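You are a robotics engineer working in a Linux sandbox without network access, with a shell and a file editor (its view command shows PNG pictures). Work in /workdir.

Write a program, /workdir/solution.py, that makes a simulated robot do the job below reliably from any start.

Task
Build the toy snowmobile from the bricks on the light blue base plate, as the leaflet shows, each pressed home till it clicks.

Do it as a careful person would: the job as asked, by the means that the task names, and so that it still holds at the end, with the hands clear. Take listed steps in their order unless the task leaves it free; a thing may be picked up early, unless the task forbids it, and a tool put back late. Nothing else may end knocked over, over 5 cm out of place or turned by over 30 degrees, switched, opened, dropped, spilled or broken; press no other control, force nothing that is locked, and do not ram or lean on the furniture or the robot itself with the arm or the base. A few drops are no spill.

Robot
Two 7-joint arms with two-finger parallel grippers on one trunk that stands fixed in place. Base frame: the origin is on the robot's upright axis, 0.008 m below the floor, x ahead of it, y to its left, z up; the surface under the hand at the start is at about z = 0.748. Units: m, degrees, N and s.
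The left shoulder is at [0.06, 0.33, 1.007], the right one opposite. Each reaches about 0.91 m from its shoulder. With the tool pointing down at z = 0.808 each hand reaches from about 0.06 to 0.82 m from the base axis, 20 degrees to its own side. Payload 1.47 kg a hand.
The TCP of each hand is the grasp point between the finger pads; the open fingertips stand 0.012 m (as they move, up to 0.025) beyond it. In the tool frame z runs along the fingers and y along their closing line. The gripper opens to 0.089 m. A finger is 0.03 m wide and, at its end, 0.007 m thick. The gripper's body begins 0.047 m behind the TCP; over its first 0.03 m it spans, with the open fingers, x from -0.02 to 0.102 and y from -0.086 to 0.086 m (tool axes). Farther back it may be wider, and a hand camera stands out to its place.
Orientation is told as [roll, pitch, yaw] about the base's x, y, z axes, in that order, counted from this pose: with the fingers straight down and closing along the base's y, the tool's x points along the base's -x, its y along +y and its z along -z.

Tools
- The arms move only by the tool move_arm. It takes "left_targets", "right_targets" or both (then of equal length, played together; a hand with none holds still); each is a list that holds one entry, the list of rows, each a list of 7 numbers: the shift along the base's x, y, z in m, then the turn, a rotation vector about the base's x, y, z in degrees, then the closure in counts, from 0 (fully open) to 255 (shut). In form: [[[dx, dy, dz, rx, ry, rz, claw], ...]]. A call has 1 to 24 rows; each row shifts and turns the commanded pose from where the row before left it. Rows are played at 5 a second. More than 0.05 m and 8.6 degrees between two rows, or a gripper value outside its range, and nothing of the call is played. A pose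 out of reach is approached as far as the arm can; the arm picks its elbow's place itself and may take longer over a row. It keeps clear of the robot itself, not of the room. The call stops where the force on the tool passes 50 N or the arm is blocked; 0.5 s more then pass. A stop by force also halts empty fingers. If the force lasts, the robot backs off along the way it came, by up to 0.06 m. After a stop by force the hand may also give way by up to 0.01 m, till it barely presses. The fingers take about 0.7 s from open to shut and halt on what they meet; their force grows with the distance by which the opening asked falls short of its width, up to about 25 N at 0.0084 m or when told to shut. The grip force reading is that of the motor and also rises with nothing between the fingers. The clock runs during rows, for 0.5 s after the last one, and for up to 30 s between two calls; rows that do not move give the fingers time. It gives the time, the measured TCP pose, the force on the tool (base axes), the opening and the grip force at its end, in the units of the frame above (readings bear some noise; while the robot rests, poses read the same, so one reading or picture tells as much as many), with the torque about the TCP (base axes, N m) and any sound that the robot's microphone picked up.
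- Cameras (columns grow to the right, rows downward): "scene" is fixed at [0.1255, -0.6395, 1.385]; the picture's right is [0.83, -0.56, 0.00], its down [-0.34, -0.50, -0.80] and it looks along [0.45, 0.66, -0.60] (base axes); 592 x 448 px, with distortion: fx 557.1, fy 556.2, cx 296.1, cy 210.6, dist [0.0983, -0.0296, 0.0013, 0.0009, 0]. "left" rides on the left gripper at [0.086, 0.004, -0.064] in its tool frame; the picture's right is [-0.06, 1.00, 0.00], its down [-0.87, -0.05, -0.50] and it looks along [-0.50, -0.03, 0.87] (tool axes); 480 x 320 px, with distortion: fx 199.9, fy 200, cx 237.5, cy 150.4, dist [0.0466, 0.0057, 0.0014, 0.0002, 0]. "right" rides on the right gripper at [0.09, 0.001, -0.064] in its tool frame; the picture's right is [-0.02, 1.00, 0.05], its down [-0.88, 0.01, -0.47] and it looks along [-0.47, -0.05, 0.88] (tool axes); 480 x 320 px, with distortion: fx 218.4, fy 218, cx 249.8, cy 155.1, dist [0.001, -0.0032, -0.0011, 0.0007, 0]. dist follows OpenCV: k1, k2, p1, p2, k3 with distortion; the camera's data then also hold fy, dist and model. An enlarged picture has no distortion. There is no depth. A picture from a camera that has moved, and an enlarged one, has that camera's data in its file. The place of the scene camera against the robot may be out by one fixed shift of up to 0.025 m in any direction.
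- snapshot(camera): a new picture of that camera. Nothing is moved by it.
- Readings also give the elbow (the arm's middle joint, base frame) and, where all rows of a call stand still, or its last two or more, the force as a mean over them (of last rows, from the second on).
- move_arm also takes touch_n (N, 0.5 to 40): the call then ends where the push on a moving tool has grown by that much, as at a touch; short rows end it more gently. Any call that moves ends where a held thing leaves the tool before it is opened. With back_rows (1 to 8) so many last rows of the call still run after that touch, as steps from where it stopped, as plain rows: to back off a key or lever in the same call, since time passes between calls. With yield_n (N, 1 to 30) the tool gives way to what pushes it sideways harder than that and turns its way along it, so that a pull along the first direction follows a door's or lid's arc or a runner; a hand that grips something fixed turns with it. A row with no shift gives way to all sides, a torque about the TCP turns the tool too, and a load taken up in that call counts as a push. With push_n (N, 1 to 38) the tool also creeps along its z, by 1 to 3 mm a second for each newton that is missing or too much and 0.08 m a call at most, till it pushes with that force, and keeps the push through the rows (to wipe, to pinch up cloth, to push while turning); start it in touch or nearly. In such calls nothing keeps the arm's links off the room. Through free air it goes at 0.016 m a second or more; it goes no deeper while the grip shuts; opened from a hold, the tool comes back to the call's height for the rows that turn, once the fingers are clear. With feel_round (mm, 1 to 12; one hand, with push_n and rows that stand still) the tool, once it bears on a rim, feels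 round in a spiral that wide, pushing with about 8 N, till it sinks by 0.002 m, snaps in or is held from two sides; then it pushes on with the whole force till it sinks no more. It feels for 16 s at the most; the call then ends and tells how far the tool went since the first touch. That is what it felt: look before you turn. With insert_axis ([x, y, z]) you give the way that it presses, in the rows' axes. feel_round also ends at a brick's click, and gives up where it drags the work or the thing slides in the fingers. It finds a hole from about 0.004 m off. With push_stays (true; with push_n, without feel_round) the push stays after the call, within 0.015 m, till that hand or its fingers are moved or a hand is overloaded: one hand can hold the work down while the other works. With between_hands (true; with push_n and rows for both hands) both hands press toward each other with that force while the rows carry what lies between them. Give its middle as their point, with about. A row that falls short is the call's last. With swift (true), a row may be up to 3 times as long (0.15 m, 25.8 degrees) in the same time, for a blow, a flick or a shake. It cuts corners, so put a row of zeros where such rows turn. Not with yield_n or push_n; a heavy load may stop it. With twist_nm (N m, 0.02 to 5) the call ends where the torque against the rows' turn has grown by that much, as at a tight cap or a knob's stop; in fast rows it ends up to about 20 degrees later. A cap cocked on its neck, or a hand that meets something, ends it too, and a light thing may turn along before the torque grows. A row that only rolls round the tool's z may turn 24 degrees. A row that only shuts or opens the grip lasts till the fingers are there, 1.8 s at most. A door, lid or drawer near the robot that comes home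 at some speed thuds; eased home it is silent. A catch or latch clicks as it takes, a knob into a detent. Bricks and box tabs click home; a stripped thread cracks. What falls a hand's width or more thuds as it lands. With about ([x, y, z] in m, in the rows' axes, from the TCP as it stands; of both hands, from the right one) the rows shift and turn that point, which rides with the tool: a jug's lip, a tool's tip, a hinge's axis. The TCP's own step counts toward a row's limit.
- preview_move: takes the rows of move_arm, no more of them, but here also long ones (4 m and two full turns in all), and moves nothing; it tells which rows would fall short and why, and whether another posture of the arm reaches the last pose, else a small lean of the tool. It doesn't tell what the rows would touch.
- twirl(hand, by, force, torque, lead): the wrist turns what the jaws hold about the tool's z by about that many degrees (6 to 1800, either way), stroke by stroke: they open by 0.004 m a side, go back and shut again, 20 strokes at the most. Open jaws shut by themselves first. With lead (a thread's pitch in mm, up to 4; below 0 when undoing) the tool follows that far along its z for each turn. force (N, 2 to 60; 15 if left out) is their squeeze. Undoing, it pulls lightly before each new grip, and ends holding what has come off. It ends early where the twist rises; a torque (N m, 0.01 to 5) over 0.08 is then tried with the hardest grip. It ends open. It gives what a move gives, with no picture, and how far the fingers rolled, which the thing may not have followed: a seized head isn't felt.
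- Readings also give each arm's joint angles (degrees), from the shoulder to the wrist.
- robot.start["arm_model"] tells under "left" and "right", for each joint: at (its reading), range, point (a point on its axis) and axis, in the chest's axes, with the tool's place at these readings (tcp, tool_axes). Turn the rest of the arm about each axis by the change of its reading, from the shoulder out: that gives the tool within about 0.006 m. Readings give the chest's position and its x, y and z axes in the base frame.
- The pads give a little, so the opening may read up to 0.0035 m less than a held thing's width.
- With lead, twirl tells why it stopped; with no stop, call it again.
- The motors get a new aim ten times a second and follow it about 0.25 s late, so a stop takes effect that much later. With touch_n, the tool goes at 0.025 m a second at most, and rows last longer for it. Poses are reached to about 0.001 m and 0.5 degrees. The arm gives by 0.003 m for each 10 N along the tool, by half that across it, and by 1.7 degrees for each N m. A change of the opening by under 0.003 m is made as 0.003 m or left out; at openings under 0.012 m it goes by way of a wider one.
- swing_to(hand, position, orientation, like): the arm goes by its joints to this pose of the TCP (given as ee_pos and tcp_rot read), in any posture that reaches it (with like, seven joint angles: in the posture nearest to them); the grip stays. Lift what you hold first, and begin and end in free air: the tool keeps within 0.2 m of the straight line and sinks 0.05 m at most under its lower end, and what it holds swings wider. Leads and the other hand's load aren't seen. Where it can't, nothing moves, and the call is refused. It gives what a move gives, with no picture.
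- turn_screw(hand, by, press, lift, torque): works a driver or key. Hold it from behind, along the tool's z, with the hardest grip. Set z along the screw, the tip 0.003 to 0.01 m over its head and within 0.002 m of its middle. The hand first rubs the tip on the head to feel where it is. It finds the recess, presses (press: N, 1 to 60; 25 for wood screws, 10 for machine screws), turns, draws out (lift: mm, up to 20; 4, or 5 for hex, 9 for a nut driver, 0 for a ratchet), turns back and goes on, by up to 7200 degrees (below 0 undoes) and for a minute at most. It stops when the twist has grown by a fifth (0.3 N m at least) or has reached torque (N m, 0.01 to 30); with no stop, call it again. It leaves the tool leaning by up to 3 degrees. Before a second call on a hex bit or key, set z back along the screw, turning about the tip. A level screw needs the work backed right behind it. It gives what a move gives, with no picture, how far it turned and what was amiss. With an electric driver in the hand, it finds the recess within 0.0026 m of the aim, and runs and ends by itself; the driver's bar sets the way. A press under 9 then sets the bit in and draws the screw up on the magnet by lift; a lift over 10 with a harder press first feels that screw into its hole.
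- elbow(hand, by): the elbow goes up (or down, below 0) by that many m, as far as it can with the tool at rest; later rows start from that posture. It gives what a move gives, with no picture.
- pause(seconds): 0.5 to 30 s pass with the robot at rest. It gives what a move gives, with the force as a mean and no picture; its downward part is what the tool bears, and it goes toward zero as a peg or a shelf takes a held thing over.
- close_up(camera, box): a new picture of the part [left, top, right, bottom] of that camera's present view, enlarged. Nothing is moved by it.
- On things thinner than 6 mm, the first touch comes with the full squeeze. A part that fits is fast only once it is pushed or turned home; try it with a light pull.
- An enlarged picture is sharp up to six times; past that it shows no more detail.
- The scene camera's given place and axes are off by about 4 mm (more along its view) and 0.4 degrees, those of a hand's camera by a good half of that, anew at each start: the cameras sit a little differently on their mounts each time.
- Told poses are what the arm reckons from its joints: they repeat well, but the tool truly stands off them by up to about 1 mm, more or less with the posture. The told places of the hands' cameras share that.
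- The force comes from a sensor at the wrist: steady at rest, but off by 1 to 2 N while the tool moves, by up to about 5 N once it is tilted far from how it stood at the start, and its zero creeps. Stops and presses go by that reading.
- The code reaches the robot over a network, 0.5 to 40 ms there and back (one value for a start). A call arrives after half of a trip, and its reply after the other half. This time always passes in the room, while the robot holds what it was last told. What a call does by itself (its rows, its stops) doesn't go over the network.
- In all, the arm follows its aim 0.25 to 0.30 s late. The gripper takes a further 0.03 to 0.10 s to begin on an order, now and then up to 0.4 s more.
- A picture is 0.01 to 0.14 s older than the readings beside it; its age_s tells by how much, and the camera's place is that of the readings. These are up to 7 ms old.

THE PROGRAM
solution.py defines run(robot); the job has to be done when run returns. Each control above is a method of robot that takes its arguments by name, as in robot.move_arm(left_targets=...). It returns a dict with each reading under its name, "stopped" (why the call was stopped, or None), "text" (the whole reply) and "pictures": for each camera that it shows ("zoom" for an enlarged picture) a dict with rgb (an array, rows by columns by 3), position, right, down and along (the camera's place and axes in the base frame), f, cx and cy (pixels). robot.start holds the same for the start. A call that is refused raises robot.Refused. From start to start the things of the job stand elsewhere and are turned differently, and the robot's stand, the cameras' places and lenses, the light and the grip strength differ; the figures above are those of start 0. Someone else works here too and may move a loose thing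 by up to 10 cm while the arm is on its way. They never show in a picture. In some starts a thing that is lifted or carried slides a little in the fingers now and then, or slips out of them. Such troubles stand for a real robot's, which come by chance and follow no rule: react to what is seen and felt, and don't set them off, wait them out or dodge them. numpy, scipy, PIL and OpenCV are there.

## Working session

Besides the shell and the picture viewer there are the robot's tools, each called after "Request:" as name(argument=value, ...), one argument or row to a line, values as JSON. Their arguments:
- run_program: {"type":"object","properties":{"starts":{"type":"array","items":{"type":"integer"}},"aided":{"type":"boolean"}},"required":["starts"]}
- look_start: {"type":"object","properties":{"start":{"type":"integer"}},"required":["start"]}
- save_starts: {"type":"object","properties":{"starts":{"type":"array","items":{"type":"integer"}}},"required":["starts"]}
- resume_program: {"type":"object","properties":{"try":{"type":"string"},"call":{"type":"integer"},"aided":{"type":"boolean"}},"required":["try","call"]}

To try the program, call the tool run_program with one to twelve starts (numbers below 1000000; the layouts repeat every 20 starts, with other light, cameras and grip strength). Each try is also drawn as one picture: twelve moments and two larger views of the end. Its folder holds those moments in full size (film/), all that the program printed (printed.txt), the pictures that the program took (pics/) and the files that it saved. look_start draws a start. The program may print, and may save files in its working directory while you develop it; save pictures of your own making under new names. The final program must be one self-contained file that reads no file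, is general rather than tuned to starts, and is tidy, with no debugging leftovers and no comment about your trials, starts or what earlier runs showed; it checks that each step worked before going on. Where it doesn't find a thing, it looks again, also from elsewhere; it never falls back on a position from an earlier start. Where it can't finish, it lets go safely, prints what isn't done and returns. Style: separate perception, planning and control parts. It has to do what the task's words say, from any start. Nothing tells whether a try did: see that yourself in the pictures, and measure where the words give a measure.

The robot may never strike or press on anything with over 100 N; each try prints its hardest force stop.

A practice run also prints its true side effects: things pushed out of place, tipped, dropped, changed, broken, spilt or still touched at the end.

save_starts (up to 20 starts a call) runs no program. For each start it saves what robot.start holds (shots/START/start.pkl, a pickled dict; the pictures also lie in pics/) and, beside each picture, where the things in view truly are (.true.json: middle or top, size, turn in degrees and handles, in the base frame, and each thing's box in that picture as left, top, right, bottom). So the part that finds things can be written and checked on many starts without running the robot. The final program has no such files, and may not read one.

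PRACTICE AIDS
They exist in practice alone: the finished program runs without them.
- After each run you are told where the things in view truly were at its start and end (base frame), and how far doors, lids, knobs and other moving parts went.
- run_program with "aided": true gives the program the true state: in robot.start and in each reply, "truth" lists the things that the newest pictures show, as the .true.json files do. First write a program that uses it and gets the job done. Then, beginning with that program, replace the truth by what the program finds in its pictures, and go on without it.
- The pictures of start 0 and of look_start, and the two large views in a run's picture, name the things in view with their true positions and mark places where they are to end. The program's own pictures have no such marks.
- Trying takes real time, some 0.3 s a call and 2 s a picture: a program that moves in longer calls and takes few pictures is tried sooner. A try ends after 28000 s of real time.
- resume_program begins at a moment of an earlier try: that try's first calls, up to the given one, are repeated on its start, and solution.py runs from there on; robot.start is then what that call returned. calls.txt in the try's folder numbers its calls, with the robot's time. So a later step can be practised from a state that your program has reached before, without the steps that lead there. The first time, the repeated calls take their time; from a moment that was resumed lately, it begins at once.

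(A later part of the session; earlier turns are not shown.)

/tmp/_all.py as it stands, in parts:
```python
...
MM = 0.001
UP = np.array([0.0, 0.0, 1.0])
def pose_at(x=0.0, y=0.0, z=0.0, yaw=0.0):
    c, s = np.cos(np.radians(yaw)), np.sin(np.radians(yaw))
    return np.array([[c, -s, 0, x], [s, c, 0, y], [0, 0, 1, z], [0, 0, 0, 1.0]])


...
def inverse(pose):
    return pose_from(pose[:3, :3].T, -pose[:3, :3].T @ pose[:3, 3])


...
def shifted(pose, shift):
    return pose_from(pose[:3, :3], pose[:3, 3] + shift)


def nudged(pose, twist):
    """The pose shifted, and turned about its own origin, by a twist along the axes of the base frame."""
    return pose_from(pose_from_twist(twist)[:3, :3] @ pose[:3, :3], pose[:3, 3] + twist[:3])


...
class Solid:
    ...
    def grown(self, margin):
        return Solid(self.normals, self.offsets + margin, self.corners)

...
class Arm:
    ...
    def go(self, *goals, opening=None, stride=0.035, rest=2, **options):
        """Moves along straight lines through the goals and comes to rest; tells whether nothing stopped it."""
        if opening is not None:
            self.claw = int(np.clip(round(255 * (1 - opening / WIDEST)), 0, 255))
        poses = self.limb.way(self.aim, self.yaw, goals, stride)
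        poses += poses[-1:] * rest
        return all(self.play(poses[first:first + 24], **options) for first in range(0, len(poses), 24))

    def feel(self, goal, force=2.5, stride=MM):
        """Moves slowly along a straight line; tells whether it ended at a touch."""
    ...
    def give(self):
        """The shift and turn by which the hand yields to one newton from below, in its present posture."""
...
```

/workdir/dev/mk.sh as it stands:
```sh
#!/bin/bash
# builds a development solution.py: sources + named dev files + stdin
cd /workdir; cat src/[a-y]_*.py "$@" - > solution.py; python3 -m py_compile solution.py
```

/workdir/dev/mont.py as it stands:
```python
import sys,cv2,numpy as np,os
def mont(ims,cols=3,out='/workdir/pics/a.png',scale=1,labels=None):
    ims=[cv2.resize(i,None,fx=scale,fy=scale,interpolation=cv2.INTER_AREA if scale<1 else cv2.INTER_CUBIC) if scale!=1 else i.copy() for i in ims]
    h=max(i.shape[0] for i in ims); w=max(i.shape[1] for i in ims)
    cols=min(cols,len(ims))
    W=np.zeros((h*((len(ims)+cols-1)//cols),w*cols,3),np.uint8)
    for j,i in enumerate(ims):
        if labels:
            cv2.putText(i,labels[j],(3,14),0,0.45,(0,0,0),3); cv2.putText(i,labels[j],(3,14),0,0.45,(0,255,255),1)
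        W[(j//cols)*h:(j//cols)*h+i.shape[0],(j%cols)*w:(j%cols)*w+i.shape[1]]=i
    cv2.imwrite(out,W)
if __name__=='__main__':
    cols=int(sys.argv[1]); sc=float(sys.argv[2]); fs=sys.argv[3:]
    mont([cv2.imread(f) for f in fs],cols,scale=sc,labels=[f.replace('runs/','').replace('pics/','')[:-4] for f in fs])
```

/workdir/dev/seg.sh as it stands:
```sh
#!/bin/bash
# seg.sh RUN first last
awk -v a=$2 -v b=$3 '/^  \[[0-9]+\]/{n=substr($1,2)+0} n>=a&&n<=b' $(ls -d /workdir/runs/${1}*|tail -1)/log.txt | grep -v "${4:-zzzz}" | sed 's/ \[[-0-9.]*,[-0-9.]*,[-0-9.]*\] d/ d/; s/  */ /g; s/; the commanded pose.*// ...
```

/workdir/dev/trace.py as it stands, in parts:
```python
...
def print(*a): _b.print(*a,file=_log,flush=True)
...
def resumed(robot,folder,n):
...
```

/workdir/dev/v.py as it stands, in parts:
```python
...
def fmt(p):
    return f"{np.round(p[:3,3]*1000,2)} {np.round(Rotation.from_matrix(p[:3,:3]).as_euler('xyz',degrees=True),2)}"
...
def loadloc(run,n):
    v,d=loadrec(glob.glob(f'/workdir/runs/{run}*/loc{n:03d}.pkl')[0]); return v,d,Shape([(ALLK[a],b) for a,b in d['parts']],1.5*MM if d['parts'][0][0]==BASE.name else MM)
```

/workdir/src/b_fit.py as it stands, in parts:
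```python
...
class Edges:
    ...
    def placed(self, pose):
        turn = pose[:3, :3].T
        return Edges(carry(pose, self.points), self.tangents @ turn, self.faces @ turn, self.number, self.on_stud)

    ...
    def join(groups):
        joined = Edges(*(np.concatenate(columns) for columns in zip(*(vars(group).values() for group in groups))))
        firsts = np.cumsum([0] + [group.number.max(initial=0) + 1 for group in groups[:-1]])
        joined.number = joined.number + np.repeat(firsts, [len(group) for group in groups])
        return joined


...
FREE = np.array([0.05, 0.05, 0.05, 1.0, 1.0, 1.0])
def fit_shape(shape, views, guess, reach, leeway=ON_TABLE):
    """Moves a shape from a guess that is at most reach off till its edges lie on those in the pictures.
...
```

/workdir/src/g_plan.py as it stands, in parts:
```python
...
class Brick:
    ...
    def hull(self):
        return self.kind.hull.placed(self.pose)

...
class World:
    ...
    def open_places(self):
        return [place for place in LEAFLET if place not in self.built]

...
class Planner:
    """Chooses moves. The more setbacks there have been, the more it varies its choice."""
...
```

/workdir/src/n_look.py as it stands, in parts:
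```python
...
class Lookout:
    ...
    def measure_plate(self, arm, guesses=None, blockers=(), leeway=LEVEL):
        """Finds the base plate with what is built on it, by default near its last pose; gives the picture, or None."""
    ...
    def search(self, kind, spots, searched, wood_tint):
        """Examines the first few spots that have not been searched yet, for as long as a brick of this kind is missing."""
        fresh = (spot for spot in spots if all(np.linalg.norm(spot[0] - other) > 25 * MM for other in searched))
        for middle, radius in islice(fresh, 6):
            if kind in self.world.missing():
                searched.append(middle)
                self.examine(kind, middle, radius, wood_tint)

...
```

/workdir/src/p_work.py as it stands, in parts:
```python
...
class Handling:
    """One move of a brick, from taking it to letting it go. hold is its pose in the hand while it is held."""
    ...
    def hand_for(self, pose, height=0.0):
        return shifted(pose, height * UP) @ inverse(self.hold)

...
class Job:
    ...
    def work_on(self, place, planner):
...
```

```bash
cd /workdir && dev/seg.sh 027_start25 256 346 | grep -v "^loc"
```

```text
 [256] r [ 338. -253.6 768.7] d[-0.5 -0.1 0.1] F[0.0,-0.2,-0.2] w31.4 
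 [257] r [ 387.9 -113.6 836.3] d[-0.6 0.5 0.1] F[-0.2,-0.1,-0.2] w31.4 
 plate [418.91 -76.9 742.95] [ 0. 0.03 50.67] s0.83 o0.85 n1468 moved 0.1
 [260] r [ 388. -113.7 836.3] d[-0.1 0.4 -0. ] F[-0.2,-0.1,0.0] w31.4 
 [261] r [ 387.5 -113.8 806.9] d[-0.6 0.3 0.3] F[0.0,-0.2,-0.5] w31.4 {'touch_n': 4} 
 [262] r [ 388.8 -114.1 806.4] d[0.1 0.3 0.1] F[0.2,-0.3,-0.3] w31.4 
 [263] r [ 388.5 -114.4 806.4] d[ 0.3 0. -0. ] F[-0.1,-0.1,-0.2] w31.4 
 [264] r [ 388.3 -114.3 806.4] d[ 0.4 -0.1 -0.1] F[-0.1,0.0,-0.3] w31.4 
 [265] r [ 388.4 -114.3 806.5] d[ 0.6 -0.2 -0.1] F[-0.2,0.1,-0.2] w31.4 
 [266] r [ 387.6 -114.2 806.9] d[ 0. -0.2 0.3] F[0.0,0.3,-0.5] w31.4 
 [267] r [ 387.3 -113.9 804.8] d[-0.3 0.1 0. ] F[-0.1,0.0,0.1] w31.4 {'touch_n': 2} STOP 
 [268] r [ 387.4 -113.9 806. ] d[-0.2 0.1 -0.3] F[0.0,0.4,-0.5] w31.4 
 [269] r [ 388.5 -113.4 807.2] d[0.2 0.8 0.3] F[-0.3,0.2,-0.3] w31.4 
 [270] r [ 387.4 -114.9 806.1] d[-0.6 -0.2 -0.3] F[0.0,0.0,-0.3] w31.4 
 [271] r [ 388.5 -113.5 807.6] d[0.1 0.7 0.9] F[-0.4,0.3,-0.3] w31.4 
 [272] r [ 388.1 -114.7 806.5] d[ 0. -0.1 0.4] F[-0.3,-0.1,-0.3] w31.4 
 [273] r [ 387.7 -113.8 806.5] d[-0.4 0.4 0.4] F[-0.2,0.1,-0.5] w31.4 
 [274] r [ 388. -113.8 804.6] d[-0.1 0.4 0. ] F[-0.1,-0.1,-0.2] w31.4 {'touch_n': 2} STOP 
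 off [0.12 0.25 3.55] [-0. 0.13 -0. ] None
 [275] r [ 387.9 -113.7 804.5] d[2.3 1.9 5.9] F[0.7,-0.3,10.9] w31.4 
 [276] r [ 388. -113.6 804.5] d[3.9 3.1 9.5] F[-0.4,-1.1,19.6] w31.4 
 [277] r [ 387.9 -113.6 804.5] d[ 5. 4.1 12.5] F[-0.6,-1.4,23.3] w31.4 
 [278] r [ 387.8 -113.7 804.4] d[ 5.9 4.7 14.9] F[0.4,0.2,27.0] w31.4 
 [279] r [ 387.9 -113.7 804.2] d[ 7. 5.4 17.1] F[0.2,-0.7,30.8] w31.4 
 [280] r [ 387.6 -113.7 804.3] d[-0.3 0. 0.1] F[0.1,0.1,0.5] w31.4 
PRESS grip False
 [281] r [ 387.7 -113.7 804.2] d[-0.2 0. -0. ] F[0.1,0.1,0.4] w40.0 
 [282] r [ 387.3 -113.7 839.8] d[-0.6 0. 0.6] F[-0.3,-0.2,-0.1] w40.0 
 plate [418.88 -76.82 743.24] [ 0.01 0.03 50.67] s0.84 o0.87 n1367 moved 0.3
 off [0.9 0.38 4.1 ] [0.06 0.42 0.04]
 [285] r [ 387.3 -113.8 839.6] d[-0.6 -0.1 0.4] F[-0.2,0.0,-0.2] w0.0 
 [286] r [ 388. -114. 817.9] d[-0.5 -0.1 0.7] F[-0.2,-0.1,-0.3] w0.0 
 [287] r [ 388.2 -113.8 814.1] d[-0.3 0.1 0. ] F[-0.4,-0.1,0.0] w0.0 {'touch_n': 2.5} STOP 
 [288] r [ 388.4 -113.5 813.9] d[3.1 2.5 7.1] F[0.6,-0.7,11.8] w0.0 
 [289] r [ 388.4 -113.5 813.8] d[ 5.1 4. 11.9] F[-0.4,-1.1,21.1] w0.0 
 [290] r [ 388.5 -113.6 813.7] d[ 6.9 5.2 16.1] F[0.7,0.0,27.5] w0.0 
 [291] r [ 388.4 -113.5 813.6] d[ 8.5 6.5 20.2] F[0.1,-0.1,34.7] w0.0 
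 [292] r [ 388.5 -113.5 813.5] d[10. 7.6 23.8] F[-1.1,-1.9,43.5] w0.0 
 [293] r [ 388.4 -113.6 813.5] d[11.2 8.5 26.8] F[-1.2,-1.2,48.4] w0.0 
 [294] r [ 388.1 -113.9 814. ] d[-0.3 -0.3 0.5] F[-1.0,-0.3,2.6] w0.0 
PRESS top False
 [295] r [ 388.1 -114.1 833.4] d[-0.3 -0.5 -0.1] F[-0.3,-0.3,-0.3] w0.0 
 [296] r [ 388.1 -114.1 833.3] d[-0.3 -0.5 -0.2] F[-0.4,-0.4,-0.2] w50.3 
 plate [418.14 -76.97 743.18] [ 0.01 0.04 50.59] s0.83 o0.86 n1350 moved 0.8
 off [0.75 0.55 4.21] [-0.06 0.45 -0.17]
 [299] r [ 387.7 -113.2 835.4] d[ 0. -0.1 -0.2] F[-0.3,0.0,-0.3] w47.7 
 [300] r [ 387.6 -113. 805.4] d[-0.1 0.1 -0.2] F[-0.5,0.3,-0.1] w47.7 {'touch_n': 4} 
 [301] r [ 387.5 -113.1 805.4] d[-0.2 -0. -0.2] F[-0.4,0.2,-0.1] w31.4 
 [302] r [ 387.5 -113. 808.4] d[-0.2 0.1 -0.2] F[-0.3,0.2,-0.1] w31.4 
 plate [417.75 -76.55 743.13] [ 0. 0.04 50.44] s0.80 o0.84 n1219 moved 0.6
 [305] r [ 386.6 -112.4 807.8] d[-0.5 0.5 -0.6] F[-0.1,0.1,-0.3] w31.4 
 [306] r [ 386.7 -112.5 807. ] d[-0.4 0.4 -0.4] F[-0.1,-0.2,-0.2] w31.4 {'touch_n': 4} 
 [307] r [ 386.9 -113.9 807.4] d[-0.6 -0.6 -0.4] F[-0.1,-0.2,-0.1] w31.4 
 [308] r [ 387.5 -112.4 807.6] d[-0.2 0.2 -0.2] F[0.0,0.0,-0.2] w31.4 
 [309] r [ 387.4 -112.5 807.6] d[-0.1 0.4 -0.1] F[0.1,0.1,-0.2] w31.4 
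 [310] r [ 386.6 -112.7 807.6] d[-0.7 0.5 -0. ] F[0.1,0.0,-0.3] w31.4 
 [311] r [ 386.7 -112.7 807.6] d[-0.9 0.6 0.1] F[0.0,-0.1,-0.3] w31.4 
 [312] r [ 387.5 -113.1 805.5] d[-0.1 0.2 0. ] F[-0.1,0.0,0.1] w31.4 {'touch_n': 2} STOP 
 [313] r [ 387.3 -113.1 806.7] d[-0.3 0.2 -0.3] F[-0.2,0.0,-0.3] w31.4 
 [314] r [ 387. -113.4 807.6] d[-0.4 -0.3 -0.1] F[-0.1,0.0,-0.4] w31.4 
 [315] r [ 386.8 -112.3 807.6] d[-0.7 0.5 0. ] F[0.0,0.0,-0.3] w31.4 
 [316] r [ 387.2 -113.3 807.8] d[-0.5 -0.1 0.3] F[-0.1,-0.1,-0.2] w31.4 
 [317] r [ 387.2 -113.3 807.8] d[-0.5 -0.3 0.5] F[-0.2,0.0,0.0] w31.4 
 [318] r [ 387.5 -113.1 807.6] d[-0.2 -0.3 0.5] F[-0.4,-0.3,0.0] w31.4 
 [319] r [ 387.2 -112.6 805.6] d[-0.5 0.2 0. ] F[-0.3,-0.1,0.1] w31.4 {'touch_n': 2} STOP 
 [320] r [ 387.2 -112.8 806.7] d[-0.5 -0. -0.4] F[-0.4,0.0,-0.2] w31.4 
 [321] r [ 387.2 -112.7 807.7] d[-0.4 0.2 -0.1] F[-0.2,-0.1,-0.3] w31.4 
 [322] r [ 387.5 -112.7 807.8] d[0. 0.4 0.2] F[-0.3,0.1,-0.5] w31.4 
 [323] r [ 386.7 -113. 807.9] d[-0.6 0.2 0.5] F[-0.4,0.0,-0.3] w31.4 
 [324] r [ 387.6 -113.1 806.8] d[ 0. 0.1 -0.3] F[-0.1,0.0,-0.2] w31.4 
 [325] r [ 386.6 -113.3 807.9] d[-0.7 -0.2 0.4] F[-0.3,0.0,0.1] w31.4 
 [326] r [ 386.5 -113.5 805.5] d[-0.8 -0.4 0. ] F[0.0,-0.2,0.1] w31.4 {'touch_n': 2} STOP 
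 [327] r [ 386.6 -113.3 806.8] d[-0.7 -0.2 -0.2] F[-0.1,-0.1,-0.2] w31.4 
 [328] r [ 387.6 -113.3 807.8] d[-0.2 -0.6 0.2] F[0.2,-0.1,-0.2] w31.4 
 [329] r [ 387.4 -112. 807.7] d[-0.1 0.4 0.3] F[0.2,-0.1,-0.3] w31.4 
 [330] r [ 386.5 -113.6 806.6] d[-0.8 -0.6 -0.6] F[0.1,0.2,-0.2] w31.4 
 [331] r [ 387.5 -112. 807.9] d[-0.2 0.6 0.2] F[-0.1,0.2,-0.2] w31.4 
 [332] r [ 387.8 -113.1 807.7] d[0.3 0.1 0.3] F[-0.2,0.2,-0.2] w31.4 
 [333] r [ 387. -112.9 805.5] d[-0.5 0.3 0. ] F[-0.3,0.0,0.1] w31.4 {'touch_n': 2} STOP 
 off [-0.1 0.08 3.55] [-0.09 0.08 -0.39] None
 [334] r [ 387. -112.7 805.5] d[2.5 2.1 6.1] F[0.4,0.0,10.6] w31.4 
 [335] r [ 386.9 -112.7 805.2] d[3.9 3.2 9.4] F[0.5,0.5,16.9] w31.4 
 [336] r [ 387. -112.6 805.1] d[ 5.2 4.2 12.4] F[2.3,0.1,20.2] w31.4 
 [337] r [ 386.9 -112.7 805. ] d[ 6.1 4.8 14.7] F[0.9,-1.7,26.9] w31.4 
 [338] r [ 387.1 -112.9 804.8] d[ 7.3 5.4 17. ] F[0.4,-0.7,30.2] w31.4 
 [339] r [ 386.4 -112.9 804.8] d[-0.7 -0. -0. ] F[0.0,0.1,0.4] w31.4 
PRESS grip False
 [340] r [ 386.5 -112.9 804.7] d[-0.6 -0. -0.1] F[0.1,-0.1,0.0] w40.0 
 [341] r [ 386.2 -113. 840.2] d[-0.9 -0.1 0.4] F[-0.1,-0.3,-0.2] w40.0 
 plate [417.44 -76.82 743.08] [ 0.01 0.03 50.41] s0.85 o0.87 n1391 moved 0.4
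 off [-7.16 0.52 4.26] [-0.02 -0.31 3.05]
 [344] r [ 386.2 -113.1 840.1] d[-0.9 -0.2 0.3] F[0.1,-0.3,-0.1] w40.0 
 [345] r [ 387. -112.9 874.7] d[-0.1 -0. -0.1] F[-0.4,0.3,-0.8] w40.0 
Step 5: the red 2x2 plate has come off its studs.
 [346] r [ 392. -255.6 1070.2] d[-0.2 0.3 0.2] F[0.0,-0.1,-0.1] w88.8 
 plate [417.39 -76.67 743.3 ] [-0.02 -0.01 50.45] s0.83 o0.80 n2292 moved 0.3
rec#75 [ 377. -608.] 87 None 1.5s
 lead 275 red 2x6 plate
rec#76 [ 491. -211.] 52 ('red 2x6 plate', '[ 493.46 -210.73 743.2 ] [ 0. 0. 84.18] s0.87 o0.81 n530') 1.5s
 lead 136 green 2x2 brick
rec#77 [499. 146.] 37 ('green 2x2 brick', '[503.14 144.95 743.19] [0. 0. 7.54] s0.89 o0.92 n250') 1.0s
 lead 28 red 2x3 slope
rec#78 [439. 72.] 33 ('red 2x3 slope', '[441.29 77.77 743.2 ] [-0. -0. 73.23] s0.73 o0.72 n219') 1.0s
 lead 105 yellow 2x2 brick
rec#79 [612. -70.] 35 ('yellow 2x2 brick', '[616.23 -68.09 743.2 ] [-0. -0. 23.37] s0.83 o0.83 n218') 0.6s
 lead 54 black 2x3 brick
rec#80 [343. 59.] 35 ('black 2x3 brick', '[346.47 58.03 743.18] [ 0. -0. 21.19] s0.82 o0.86 n336') 1.0s
 lead 114 red 2x2 brick
rec#81 [ 496. -344.] 32 ('red 2x2 brick', '[ 497.64 -349.3 743.19] [-0. -0. 3.99] s0.79 o0.83 n261') 0.8s
rec#82 [ 566. -626.] 42 None 0.3s
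rec#83 [ 429. -673.] 23 None 0.3s
```

```bash
cd /workdir && cat > dev/lands.py <<'E'
import re,sys,glob,numpy as np,collections
def nums(s): return np.array(re.findall(r'-?\d+\.\d*',s),float)
rows=collections.defaultdict(list)
for a in sys.argv[1:]:
  for d in sorted(glob.glob(f'/workdir/runs/{a}*')):
    L=open(d+'/log.txt').read().split('\n'); hold=None
    for i,l in enumerate(L):
        if l.startswith('====='): w=l.split(); name=f"{w[1][:3]}{w[2]}{w[3][0]}"; side=w[4]; plan=nums(l.split('hold')[1])[:6]
        if re.match(r'loc#\d+ 1 ',l):
            n=nums(l)
            if n[2]<0: hold=n
        if l.startswith('   off') and l.endswith('None'):
            land=nums(l); res=next(x for x in L[i:] if x.startswith('PRESS'))
            after=next(x for x in L[i+1:] if x.startswith(('   off','NOTE uns')))
            a_=nums(after); 
            rows[name].append(f"{d[-2:]}{side} h{hold[2]-plan[2]:+.1f} ({land[0]:+.1f} {land[1]:+.1f} {land[2]:.1f})"+('C' if 'True' in res else f"→({a_[0]:+.1f} {a_[1]:+.1f} {a_[2]:.1f})" if len(a_) else '→?'))
for k,v in rows.items(): print(k,' | '.join(v))
E
python3 dev/lands.py 026_start24 027; dev/seg.sh 027_start29 85 123 | grep -v "^ \[" 
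```

```text
bla1x4p 24L h+0.1 (-0.3 -0.1 3.4)→(-0.1 -0.1 2.9) | 24L h+0.4 (+0.3 +0.0 3.3)→(-0.3 -0.1 3.0) | 23L h+0.4 (-0.5 +0.3 3.0)→(+0.2 -0.1 3.8) | 23L h+0.0 (-0.1 +0.0 3.4)→(-0.2 +0.2 3.2) | 25L h+0.8 (+0.1 -0.2 3.4)→(-0.1 -0.1 3.3) | 25L h-0.5 (-0.1 -0.1 4.0)→(+0.2 +0.2 3.0) | 27L h+0.0 (+0.8 -0.1 3.2)→(+0.5 +0.1 2.6) | 27L h-0.2 (+0.1 -0.0 3.1)→(+0.6 +0.1 2.3) | 28R h-0.2 (-0.6 -0.4 3.1)→(+0.4 +0.1 2.7) | 28R h-0.1 (+0.0 -0.2 3.4)→(-0.5 -0.1 2.9) | 29L h-0.2 (-0.3 +0.1 4.5)→(-2.8 +4.2 -2.5) | 29R h+0.1 (-0.2 -0.6 3.3)→(-0.2 -0.0 2.7) | 38L h-0.5 (+0.1 -0.1 3.1)→(+0.2 +0.1 2.6) | 38L h-0.3 (+0.4 -0.4 3.1)→(-0.5 -0.1 2.1)
gre2x4p 24L h+0.1 (-0.3 -0.5 3.3)→(-0.2 -0.1 2.7) | 23L h-0.2 (-0.2 -0.2 3.4)→(+0.3 +0.1 2.5) | 25L h+0.3 (-0.1 +0.2 3.6)→(+0.2 +0.1 2.9) | 27R h+0.4 (-0.1 +0.1 3.7)→(-0.6 -0.0 2.5) | 28R h+0.0 (+0.2 -0.2 4.0)→(-0.2 -0.1 3.5) | 29L h+0.8 (+0.0 -0.1 3.2)→(+0.1 +0.1 3.2) | 38L h+0.1 (-0.0 +0.2 2.9)→(+0.2 +0.2 3.1)
gre2x4b 24R h-0.2 (+0.0 +0.3 3.5)C | 23L h-0.2 (-0.1 +0.2 3.3)C | 25L h-0.2 (+0.5 +0.2 3.0)C | 27L h-0.4 (-0.4 -0.4 3.3)C | 28R h-0.2 (+0.0 -0.3 4.3)C | 29L h-0.1 (+0.1 -0.1 3.3)C | 38L h+0.0 (-0.1 -0.0 3.3)C
bla2x4b 24L h+0.3 (+0.3 -0.2 3.4)C | 23R h-1.2 (-0.1 -0.0 3.1)C | 25R h+0.1 (-0.1 +0.2 3.8)C | 27R h+0.2 (-0.1 +0.1 3.5)C | 28R h+0.1 (-0.2 +0.7 3.2)→(+0.4 +0.1 -0.0) | 29R h-0.1 (+0.1 +0.2 3.1)C | 38L h-1.0 (+0.1 -0.1 2.9)C
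red2x2p 24R h-0.8 (-0.2 +0.1 2.9)C | 23R h+0.2 (-0.1 -0.8 3.1)C | 25R h+0.4 (+0.1 +0.2 3.5)→(+0.9 +0.4 4.1) | 25R h-0.5 (-0.1 +0.1 3.5)→(-7.2 +0.5 4.3) | 25R h-0.5 (-0.0 -0.0 3.7)C | 27R h+0.2 (+0.0 +0.3 4.2)→(+0.2 -0.1 2.5) | 28R h-0.2 (+0.1 -0.1 3.5)→(+0.3 +0.2 3.6) | 29R h-1.3 (-0.0 +0.3 3.6)→(+0.1 -0.0 3.6) | 38L h-1.2 (+0.2 -0.5 3.4)C
red2x6p 24R h+0.2 (-0.1 -0.3 3.5)→(-0.1 +0.0 2.7) | 23R h-0.3 (-0.1 -0.2 3.7)→(+0.1 -0.0 3.0) | 25R h+0.4 (+0.2 +0.1 4.0)→(-0.3 +0.0 2.8) | 27L h+0.1 (+0.2 -0.0 3.4)→(-0.2 -0.0 2.8) | 28R h-0.1 (+0.0 +0.1 3.5)→(+0.2 +0.1 2.9) | 29L h-0.0 (-0.1 -0.0 3.4)→(-0.3 -0.1 2.5) | 38L h+0.5 (+0.2 +0.2 3.4)→(+0.2 +0.0 3.3)
red2x3s 24L h-0.3 (+0.6 +0.5 3.3)C | 23L h-0.3 (-0.2 -0.2 5.0)C | 25L h+0.9 (+0.1 -0.2 3.7)C | 27L h+0.4 (-0.0 +0.2 3.8)C | 28R h+0.5 (+0.3 +0.1 3.6)C | 29R h+0.1 (+0.0 +0.1 3.7)C | 38R h+0.5 (-0.1 +0.1 3.4)C
red2x2b 24L h-0.6 (+0.4 -0.3 3.1)C | 23L h+0.2 (-0.4 -0.1 3.1)C | 25R h+1.1 (+0.0 +0.1 3.5)C | 27R h+0.1 (-0.2 +0.7 3.3)C | 28R h+0.2 (+1.1 +0.0 3.0)C | 29L h+0.6 (+0.0 -0.2 3.1)C | 38R h+0.3 (+0.2 +0.4 2.9)C
bla2x3b 24L h+0.2 (-0.6 -0.1 3.2)C | 23L h-0.8 (-0.1 +0.0 3.2)C | 25R h+0.0 (+0.3 -0.2 2.9)C | 27R h+0.2 (+0.5 -0.2 3.1)C | 28R h-0.4 (+0.2 -0.1 3.6)C | 29L h+0.3 (-0.0 +0.1 4.4)→(-1.4 +0.7 3.9) | 29L h+0.0 (-0.1 +0.1 4.0)C | 38L h-0.1 (+0.0 -0.4 3.2)C
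gre2x2b 24L h+0.2 (+0.1 +0.0 2.9)C | 23R h+0.3 (-0.4 +0.0 3.3)C | 25L h+0.5 (-0.1 +0.5 3.1)C | 27L h+0.3 (-1.2 -0.4 3.1)C | 28R h+0.6 (-0.4 -0.2 3.8)C | 29L h+0.3 (+0.5 +0.1 3.0)C | 38L h+0.5 (-0.1 +0.1 2.9)C
whi2x2s 24L h+0.4 (+0.2 +0.2 3.5)C | 23L h-0.8 (-0.6 -0.1 3.1)→? | 23L h-1.4 (+0.3 +0.1 3.7)C | 25L h+0.6 (-0.5 +0.1 3.1)C | 27R h-1.3 (-0.2 -0.0 3.0)C | 28R h+0.0 (-0.1 -0.1 3.5)C | 29L h-0.2 (-0.0 -0.1 3.3)C | 38L h-1.1 (-0.0 -0.6 3.0)C
yel2x2b 24R h-0.1 (-0.1 +0.2 3.0)C | 23R h+0.8 (+0.1 -0.2 3.0)C | 25R h-0.5 (-0.2 -0.4 4.4)→(-0.5 +0.0 3.5) | 27R h-0.3 (+0.0 -0.1 4.2)→(+0.2 +0.1 3.5) | 28R h-0.9 (+0.3 +0.1 4.1)→(+1.0 +1.8 4.0) | 28R h+0.1 (+0.1 +0.1 4.0)C | 29R h-0.2 (-0.4 +0.2 3.1)C | 38L h+0.5 (+0.1 +0.1 3.2)C
 off [-0.3 0.08 4.46] [ 0.45 -0.31 0.37] None
PRESS grip False
loc#37 1 [673.07 -6.02 744.21] [-0.01 0.02 89.32] s0.87 o0.90 n1099 0.1s
 plate [673.07 -6.03 744.2 ] [-0.01 0.03 89.32] s0.87 o0.90 n1099 moved 4.8
loc#38 1 [693.41 38.97 748.03] [ 0. 0.04 89.33] s0.50 o0.66 n321 0.1s
 off [-2.76 4.2 -2.54] [0.01 0.01 0.01]
PRESS top False
loc#39 1 [674.2 -6.08 744.11] [-0.01 0.03 89.22] s0.89 o0.93 n1333 0.1s
 plate [674.19 -6.1 744.1 ] [-0.01 0.04 89.22] s0.89 o0.93 n1333 moved 1.1
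loc#40 1 [696.29 44.58 756.93] [-0.04 -0.03 89.01] s0.48 o0.70 n340 0.1s
 off [2.96 2.58 6.46] [-0.02 -0.07 -0.21]
loc#41 1 [ 5.67 -1.08 -31.22] [ -0.02 3.48 179.91] s0.39 o0.53 n287 0.1s
Step 2: the black 1x4 plate does not sit in the hand as it did.
```

```bash
cd /workdir && ls runs/027_start25/state* | xargs -n1 basename | tr '\n' ' '; dev/mk.sh dev/trace.py <<'E'
def _land(self,seat):
    arm=self.arm; w=self.world; rel=inverse(w.plate)@seat; rng=np.random.default_rng(1)
    pts=[(0,2),(0,-2),(2,0),(-2,0),(0,0),(0,0)]+[tuple(rng.uniform(-1.3,1.3,2)) for _ in range(34)]
    for dx,dy in pts:
        seat=w.plate@rel
        arm.go(self.hand_for(seat@pose_at(dx*MM,dy*MM),self.OVER_STUDS+0.5*MM),rest=0)
        arm.feel(shifted(arm.aim,-10*MM*UP),2,0.7*MM)
        o=inverse(seat)@self.carried; F=arm.reading[arm.side+'_contact_force'][2]
        t=arm.pose; arm.go(nudged(t,-4*arm.give()),rest=0); o2=inverse(seat)@self.carried; F2=arm.reading[arm.side+'_contact_force'][2]
        arm.go(t,shifted(t,2.5*MM*UP),rest=0)
        self.lookout.measure_plate(arm,blockers=[self.kind.hull.placed(self.carried).grown(MM)])
        m=inverse(seat)@w.plate@rel
        print('EXP',np.round(o[:3,3]*1000,2),F,np.round(o2[:3,3]*1000,2),F2,'plate',np.round(m[:3,3]*1000,2))
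    raise SystemExit
Handling.land=_land
def run(robot):
    job=resumed(robot,'027_start25',600); place=job.world.open_places()[0]
    try: job.work_on(place,Planner(job.world,job.limbs))
    except SystemExit: pass
E
```

```text
state105.pkl state141.pkl state186.pkl state224.pkl state251.pkl state381.pkl state409.pkl state454.pkl state477.pkl state504.pkl state529.pkl state560.pkl state576.pkl state602.pkl state69.pkl 
```

```bash
cd /workdir && sed -i "s/'027_start25',600/'027_start25',602/" solution.py; sed -n 600,605p runs/027_start25/calls.txt | cut -c1-100
```

```text
600 796.4 s move_arm
601 796.4 s close_up
602 796.9 s close_up
603 801.5 s move_arm
604 806.4 s move_arm
605 806.5 s close_up
```

Request:
resume_program(
  try="027_start25",
  call=602,
)

```text
start 25: the program ran to its end; ended at 998 s after 211 calls; force stops 1, the hardest at 53 N; side effects: sled is still touched; picture: runs/028_start25/film.png
truly, at the start (base frame, m): light blue base plate middle [0.424, -0.075, 0.749], turned -129.0 degrees; black one-by-four building plate middle [0.446, 0.235, 0.749], turned -97.0 degrees; black one-by-four building plate middle [0.3, 0.144, 0.749], turned -80.0 degrees; grey two-by-four building plate middle [0.37, 0.132, 0.749], turned 109.0 degrees; black two-by-four brick middle [0.563, -0.371, 0.755], turned 96.0 degrees; grey two-by-four brick middle [0.614, 0.102, 0.755], turned 102.0 degrees; red two-by-six building plate middle [0.494, -0.21, 0.749], turned 84.0 degrees; red two-by-two building plate middle [0.34, -0.253, 0.749], turned 106.0 degrees; black two-by-three brick middle [0.347, 0.058, 0.755], turned -159.0 degrees; red two-by-two brick middle [0.497, -0.349, 0.755], turned 94.0 degrees; red two-by-three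 sloped brick middle [0.442, 0.078, 0.755], turned 73.0 degrees; white two-by-two sloped brick middle [0.7, 0.117, 0.755], turned 69.0 degrees; green two-by-two brick middle [0.504, 0.145, 0.755], turned 97.0 degrees; yellow two-by-two brick middle [0.616, -0.068, 0.755], turned -66.0 degrees; white peg tub middle [0.395, -0.614, 0.763], turned -89.0 degrees; leaflet middle [0.801, -0.163, 0.876], turned -95.0 degrees
truly, at the end (base frame, m): light blue base plate middle [0.388, -0.082, 0.749], turned -121.0 degrees; black one-by-four building plate middle [0.392, -0.028, 0.755], turned -121.0 degrees; black one-by-four building plate middle [0.433, -0.053, 0.755], turned -121.0 degrees; grey two-by-four building plate middle [0.372, -0.109, 0.755], turned 59.0 degrees; black two-by-four brick middle [0.372, -0.109, 0.768], turned 59.0 degrees; grey two-by-four brick middle [0.404, -0.054, 0.768], turned 149.0 degrees; red two-by-six building plate middle [0.396, -0.068, 0.781], turned 59.0 degrees; red two-by-two building plate middle [0.363, -0.123, 0.781], turned 149.0 degrees; black two-by-three brick middle [0.367, -0.116, 0.793], turned -121.0 degrees; red two-by-two brick middle [0.388, -0.082, 0.793], turned 149.0 degrees; red two-by-three sloped brick middle [0.408, -0.047, 0.793], turned 59.0 degrees; white two-by-two sloped brick middle [0.396, -0.068, 0.813], turned 59.0 degrees; green two-by-two brick middle [0.372, -0.109, 0.813], turned 59.0 degrees; yellow two-by-two brick middle [0.37, -0.109, 0.838], turned -30.0 degrees; leaflet middle [0.801, -0.163, 0.876], turned -95.0 degrees
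```

```bash
cd /workdir && grep "EXP\|CRASH\|=====" runs/028*/log.txt | sed 's/  */ /g' | cut -c1-120; grep -m3 "^loc#.* 1 " runs/028*/log.txt;  grep -m2 "^  \[" runs/028*/log.txt | cut -c1-50
```

```text
===== yellow 2x2 brick R final=True cost 0.0 hold [ -0. 0. -27.99] [ 0. -0. 180.] from [616.34 -67.66 743.2 ] [ 0. -0. 2
EXP [-0.82 2.1 4.16] -0.3 [-1.62 2.29 4.15] 2.4 plate [-0.32 0.08 0.1 ]
EXP [-0.85 -2.14 4.45] 0.0 [-1.54 -1.66 4.14] 2.8 plate [ 0.42 -0.18 0.52]
EXP [1.23 0.39 3.64] -0.1 [0.53 0.69 3.53] 2.2 plate [ 0.17 0.19 -0.06]
EXP [-2.62 0.11 3.5 ] -0.1 [-3.57 0.56 3.49] 3.4 plate [-0.6 0.09 -0.66]
EXP [-1.13 0.41 4.25] 0.0 [-1.71 0.29 4.35] 3.3 plate [0.05 0.04 0.21]
EXP [-0.91 0.27 4.15] -0.2 [-1.64 0.46 3.94] 3.0 plate [ 0. -0.07 -0.12]
EXP [-1.15 1.82 4.16] -0.2 [-2.47 1.67 4.26] 2.9 plate [ 0.24 -0.24 -0.06]
EXP [-1.74 1.88 4.22] 0.1 [-2.35 2.22 4.22] 4.7 plate [-0.26 -0.06 -0.01]
EXP [-1.69 -0.15 4.12] -0.2 [-2.31 0.07 4.22] 4.5 plate [0.01 0.21 0.2 ]
EXP [-0.04 -0.12 3.63] 0.1 [-1.25 0.04 3.32] 2.1 plate [-1.59 0.31 0.07]
EXP [-0.82 -0.72 4.26] -0.3 [-1.84 -0.76 4.06] 2.7 plate [ 0.17 0.08 -0.2 ]
EXP [-0.25 0.34 3.35] -0.3 [-1.28 0.35 3.35] 3.5 plate [-2.04 0.03 1.4 ]
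EXP [-1.45 0.94 2.96] -0.4 [-2.16 0.98 2.96] 3.9 plate [ 0.49 0.51 -1.58]
EXP [-1.79 -0.03 4.44] -0.3 [-2.38 -0.16 4.53] 3.2 plate [ 0.11 -0.1 0.46]
EXP [-1.99 -0.11 3.98] -0.2 [-2.54 0.5 3.97] 2.4 plate [-0.15 0.03 -0.22]
EXP [-1.92 0.1 4.2 ] -0.1 [-2.36 0.38 4.39] 3.2 plate [-0.11 0.18 -0.04]
EXP [-0.14 0.23 3.54] 0.3 [-1.51 0.13 3.64] 2.6 plate [-1.92 0.45 -0.18]
EXP [-0.98 1.19 4.31] -0.4 [-1.47 1.67 4.31] 3.7 plate [-0.19 0.02 0.07]
EXP [0.27 0.54 3.74] -0.3 [-0.38 1.19 3.44] 2.3 plate [-1.19 1.53 0.22]
EXP [-1.01 -0.29 4.22] -0.2 [-1.77 0.09 4.22] 3.1 plate [ 0.15 -0.18 0.05]
EXP [-1.86 1.48 4.17] -0.3 [-2.55 1.42 4.17] 4.2 plate [-0.04 0.06 -0.31]
EXP [-1.22 -0.55 4.47] -0.5 [-1.93 0.12 4.37] 2.8 plate [ 0.06 -0.05 0.11]
EXP [-0.56 0.99 4.26] -0.2 [-1.67 0.94 4.26] 1.9 plate [-1.14 0.3 -0.05]
EXP [-0.43 1.23 4.31] -0.4 [-1.5 1.66 4.21] 3.2 plate [-0.02 -0.15 -0.01]
EXP [-2.09 0.16 4.42] -0.2 [-2.46 0.52 4.32] 3.4 plate [ 0.13 0.07 -0.12]
EXP [-0.7 -1.01 4.54] -0.3 [-1.26 -0.53 4.23] 2.7 plate [-0.13 -0.09 0.07]
EXP [-0.6 1.63 4.37] -0.1 [-1.03 1.82 4.46] 2.5 plate [-0.58 0.83 -0.13]
EXP [-0.61 -0.1 3.7 ] -0.4 [-1.35 0.41 3.49] 2.8 plate [-1.18 0.38 0.29]
EXP [-0.38 -0.08 3.31] -0.6 [-1.09 -0.03 3.1 ] 2.3 plate [-2.5 0.66 0.98]
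EXP [-0.49 0.65 2.33] -0.6 [-1.72 0.92 2.23] 3.1 plate [-2.9 0.67 0.83]
EXP [-1.14 1.08 2.5 ] 0.0 [-1.88 1.6 2.49] 4.0 plate [ 0.49 0.06 -1.82]
EXP [-0.6 1.22 4.22] 0.2 [-1.2 1.35 4.22] 2.7 plate [0.19 0.08 0.06]
EXP [-1.33 1.06 4.16] -0.3 [-2.11 1.57 4.06] 3.9 plate [-0.13 0.13 -0.04]
EXP [-1.32 -0.53 4.5 ] -0.2 [-2.21 -0.34 4.39] 2.9 plate [-0.1 -0.13 -0.02]
EXP [0.07 1.06 4.12] -0.4 [-0.56 1.4 4.22] 2.8 plate [-0.24 0.21 -0.07]
EXP [0.58 0.42 4.39] -0.4 [-0.51 1.31 3.88] 2.2 plate [-1.26 1.73 0.11]
EXP [-1.52 -1.15 4.27] -0.3 [-2.21 -0.62 4.47] 3.2 plate [ 0.06 -0.16 -0.01]
EXP [0.16 0.89 3.48] -0.4 [-0.71 1.23 3.47] 3.0 plate [-0.7 1.19 0.76]
EXP [ 0.44 -0.07 3.12] -0.5 [-0.3 0.76 2.72] 2.5 plate [-0.93 1.11 -0.86]
EXP [-0.7 0.73 4.38] -0.4 [-1.08 1.05 4.29] 2.8 plate [-0.73 0.52 0.11]
loc#1 1 [615.57 -68.82 742.51] [-0.    0.01 23.65] s0.77 o0.81 n219 0.0s
loc#2 1 [ -0.86  -0.04 -28.03] [   0.22    0.27 -179.77] s0.77 o0.82 n279 0.1s
  [1] l [ 299.4  449.9 1020.1] [0.1,0.2,-54.5] d[-
  [2] r [615.3 -67.9 807.2] [0.1,-0.2,-156.2] d[-1
```

```bash
cd /workdir && grep "^loc#\|  plate" runs/028*/log.txt | sed 's/  */ /g' | sed -n '25,30p;61,66p'; cat > /tmp/a.py <<'E'
exec(open('dev/v.py').read())
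ims=[]
for n in (14,15,16,32,33,34):
    v,d,sh=loadloc('028',n)
    f=fit_shape(sh,[v],d['pose'],2*MM,FREE); f=fit_shape(sh,[v],f.pose,1*MM,FREE)
    print(n,fmt(f.pose),round(f.support,2),f.count)
E
python3 /tmp/a.py
```

```text
loc#14 13 [408.45 -76.33 743.07] [-0.01 0.02 52.08] s0.80 o0.79 n1302 0.2s
 plate [408.45 -76.34 743.06] [-0.01 0.03 52.08] s0.80 o0.79 n1302 moved 0.3
loc#15 13 [406.69 -77.68 744.44] [-0. 0.04 53.05] s0.63 o0.63 n1299 0.2s
 plate [406.7 -77.65 744.43] [-0.01 0.08 53.04] s0.64 o0.65 n1300 moved 2.6
loc#16 13 [406.73 -76.95 742.89] [-0.01 0.01 52.85] s0.81 o0.79 n1317 0.2s
 plate [406.73 -76.96 742.89] [-0.01 0.02 52.85] s0.81 o0.79 n1315 moved 1.7
loc#32 13 [396.85 -80.55 744.15] [ 0. 0.01 56.45] s0.60 o0.70 n1314 0.1s
 plate [396.82 -80.55 744.1 ] [ 0.01 0.03 56.41] s0.60 o0.69 n1320 moved 2.9
loc#33 13 [394.26 -82.4 744.87] [-0. 0.04 57.21] s0.62 o0.61 n1288 0.1s
 plate [394.25 -82.41 744.9 ] [-0. 0.07 57.22] s0.63 o0.62 n1281 moved 3.3
loc#34 13 [394.6 -81.96 743.11] [ 0. 0.01 57. ] s0.81 o0.79 n1316 0.1s
 plate [394.6 -81.97 743.11] [ 0. 0.02 57. ] s0.81 o0.79 n1316 moved 1.9
14 [408.44 -76.35 743.07] [-0.02  0.07 52.07] 0.8 1303
15 [406.5  -77.92 744.6 ] [-0.02  1.03 53.01] 0.8 1306
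16 [406.72 -76.97 742.89] [-0.02  0.04 52.85] 0.81 1315
32 [396.44 -81.37 744.81] [-0.02  1.31 56.62] 0.82 1306
33 [394.09 -82.66 744.77] [-0.01  1.26 57.15] 0.81 1307
34 [394.59 -81.98 743.11] [ 0.    0.04 57.  ] 0.81 1316
```

```bash
cd /workdir && cat > dev/supp.py <<'E'
import re,sys,glob,numpy as np,collections
rows=collections.defaultdict(lambda: collections.defaultdict(list))
for a in sys.argv[1:]:
  for d in sorted(glob.glob(f'/workdir/runs/{a}*')):
    first=False; name=None
    L=open(d+'/log.txt').read().split('\n')
    for i,l in enumerate(L):
        if l.startswith('====='): w=l.split(); name=' '.join(w[1:4]); first=True
        m=re.search(r' s(\d\.\d+) o(\d\.\d+) n(\d+)',l)
        if not m: continue
        s=float(m[1])
        if l.startswith('rec#'): rows[re.search(r"\('([^']*)'",l)[1]]['rec'].append(s)
        elif l.startswith('   plate'): rows['plate']['p'].append(s)
        elif re.match(r'loc#\d+ 1 ',l) and not L[i+1].startswith('   plate') and name:
            z=float(re.findall(r'-?\d+\.\d*',l)[2])
            rows[name]['hold' if z<100 else 'brick' if first else 'seat'].append(s); first=False
for k,v in rows.items(): print(k.ljust(17),' | '.join(f"{t} {[round(x*100) for x in sorted(s)[:3]]} m{np.median(s)*100:.0f}" for t,s in v.items()))
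E
python3 dev/supp.py 026_start24 027
```

```text
plate             p [0, 29, 30] m83
grey 2x4 brick    rec [78, 81, 83] m86 | brick [73, 77, 83] m83 | hold [70, 75, 75] m76 | seat [77, 79, 81] m83
red 2x6 plate     rec [77, 78, 83] m87 | brick [83, 84, 87] m87 | hold [72, 78, 81] m81 | seat [77, 79, 81] m85
yellow 2x2 brick  rec [81, 82, 82] m84 | brick [73, 75, 77] m80 | hold [63, 63, 63] m74 | seat [67, 74, 78] m80
red 2x2 plate     rec [81, 82, 82] m84 | brick [69, 74, 76] m78 | hold [57, 64, 66] m68 | seat [42, 67, 70] m72
black 2x3 brick   rec [69, 71, 76] m76 | brick [64, 65, 66] m68 | hold [57, 60, 62] m64 | seat [62, 63, 65] m70
black 2x4 brick   rec [68, 71, 72] m74 | brick [64, 66, 69] m70 | hold [61, 63, 63] m65 | seat [62, 65, 67] m68
red 2x3 slope     rec [66, 69, 70] m73 | brick [65, 65, 69] m72 | hold [62, 65, 69] m70 | seat [69, 72, 74] m75
grey 2x4 plate    rec [79, 81, 82] m83 | brick [78, 80, 82] m83 | hold [67, 70, 71] m72 | seat [75, 75, 77] m80
white 2x2 slope   rec [50, 63, 68] m72 | brick [24, 58, 61] m69 | hold [55, 56, 60] m65 | seat [23, 25, 25] m68
green 2x2 brick   rec [78, 83, 84] m87 | brick [66, 70, 73] m76 | hold [57, 61, 62] m65 | seat [56, 69, 70] m75
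black 1x4 plate   rec [72, 73, 74] m82 | brick [62, 64, 65] m73 | hold [39, 55, 57] m64 | seat [48, 50, 68] m75
red 2x2 brick     rec [74, 77, 78] m81 | brick [71, 72, 72] m72 | hold [61, 64, 64] m71 | seat [65, 71, 72] m73
```

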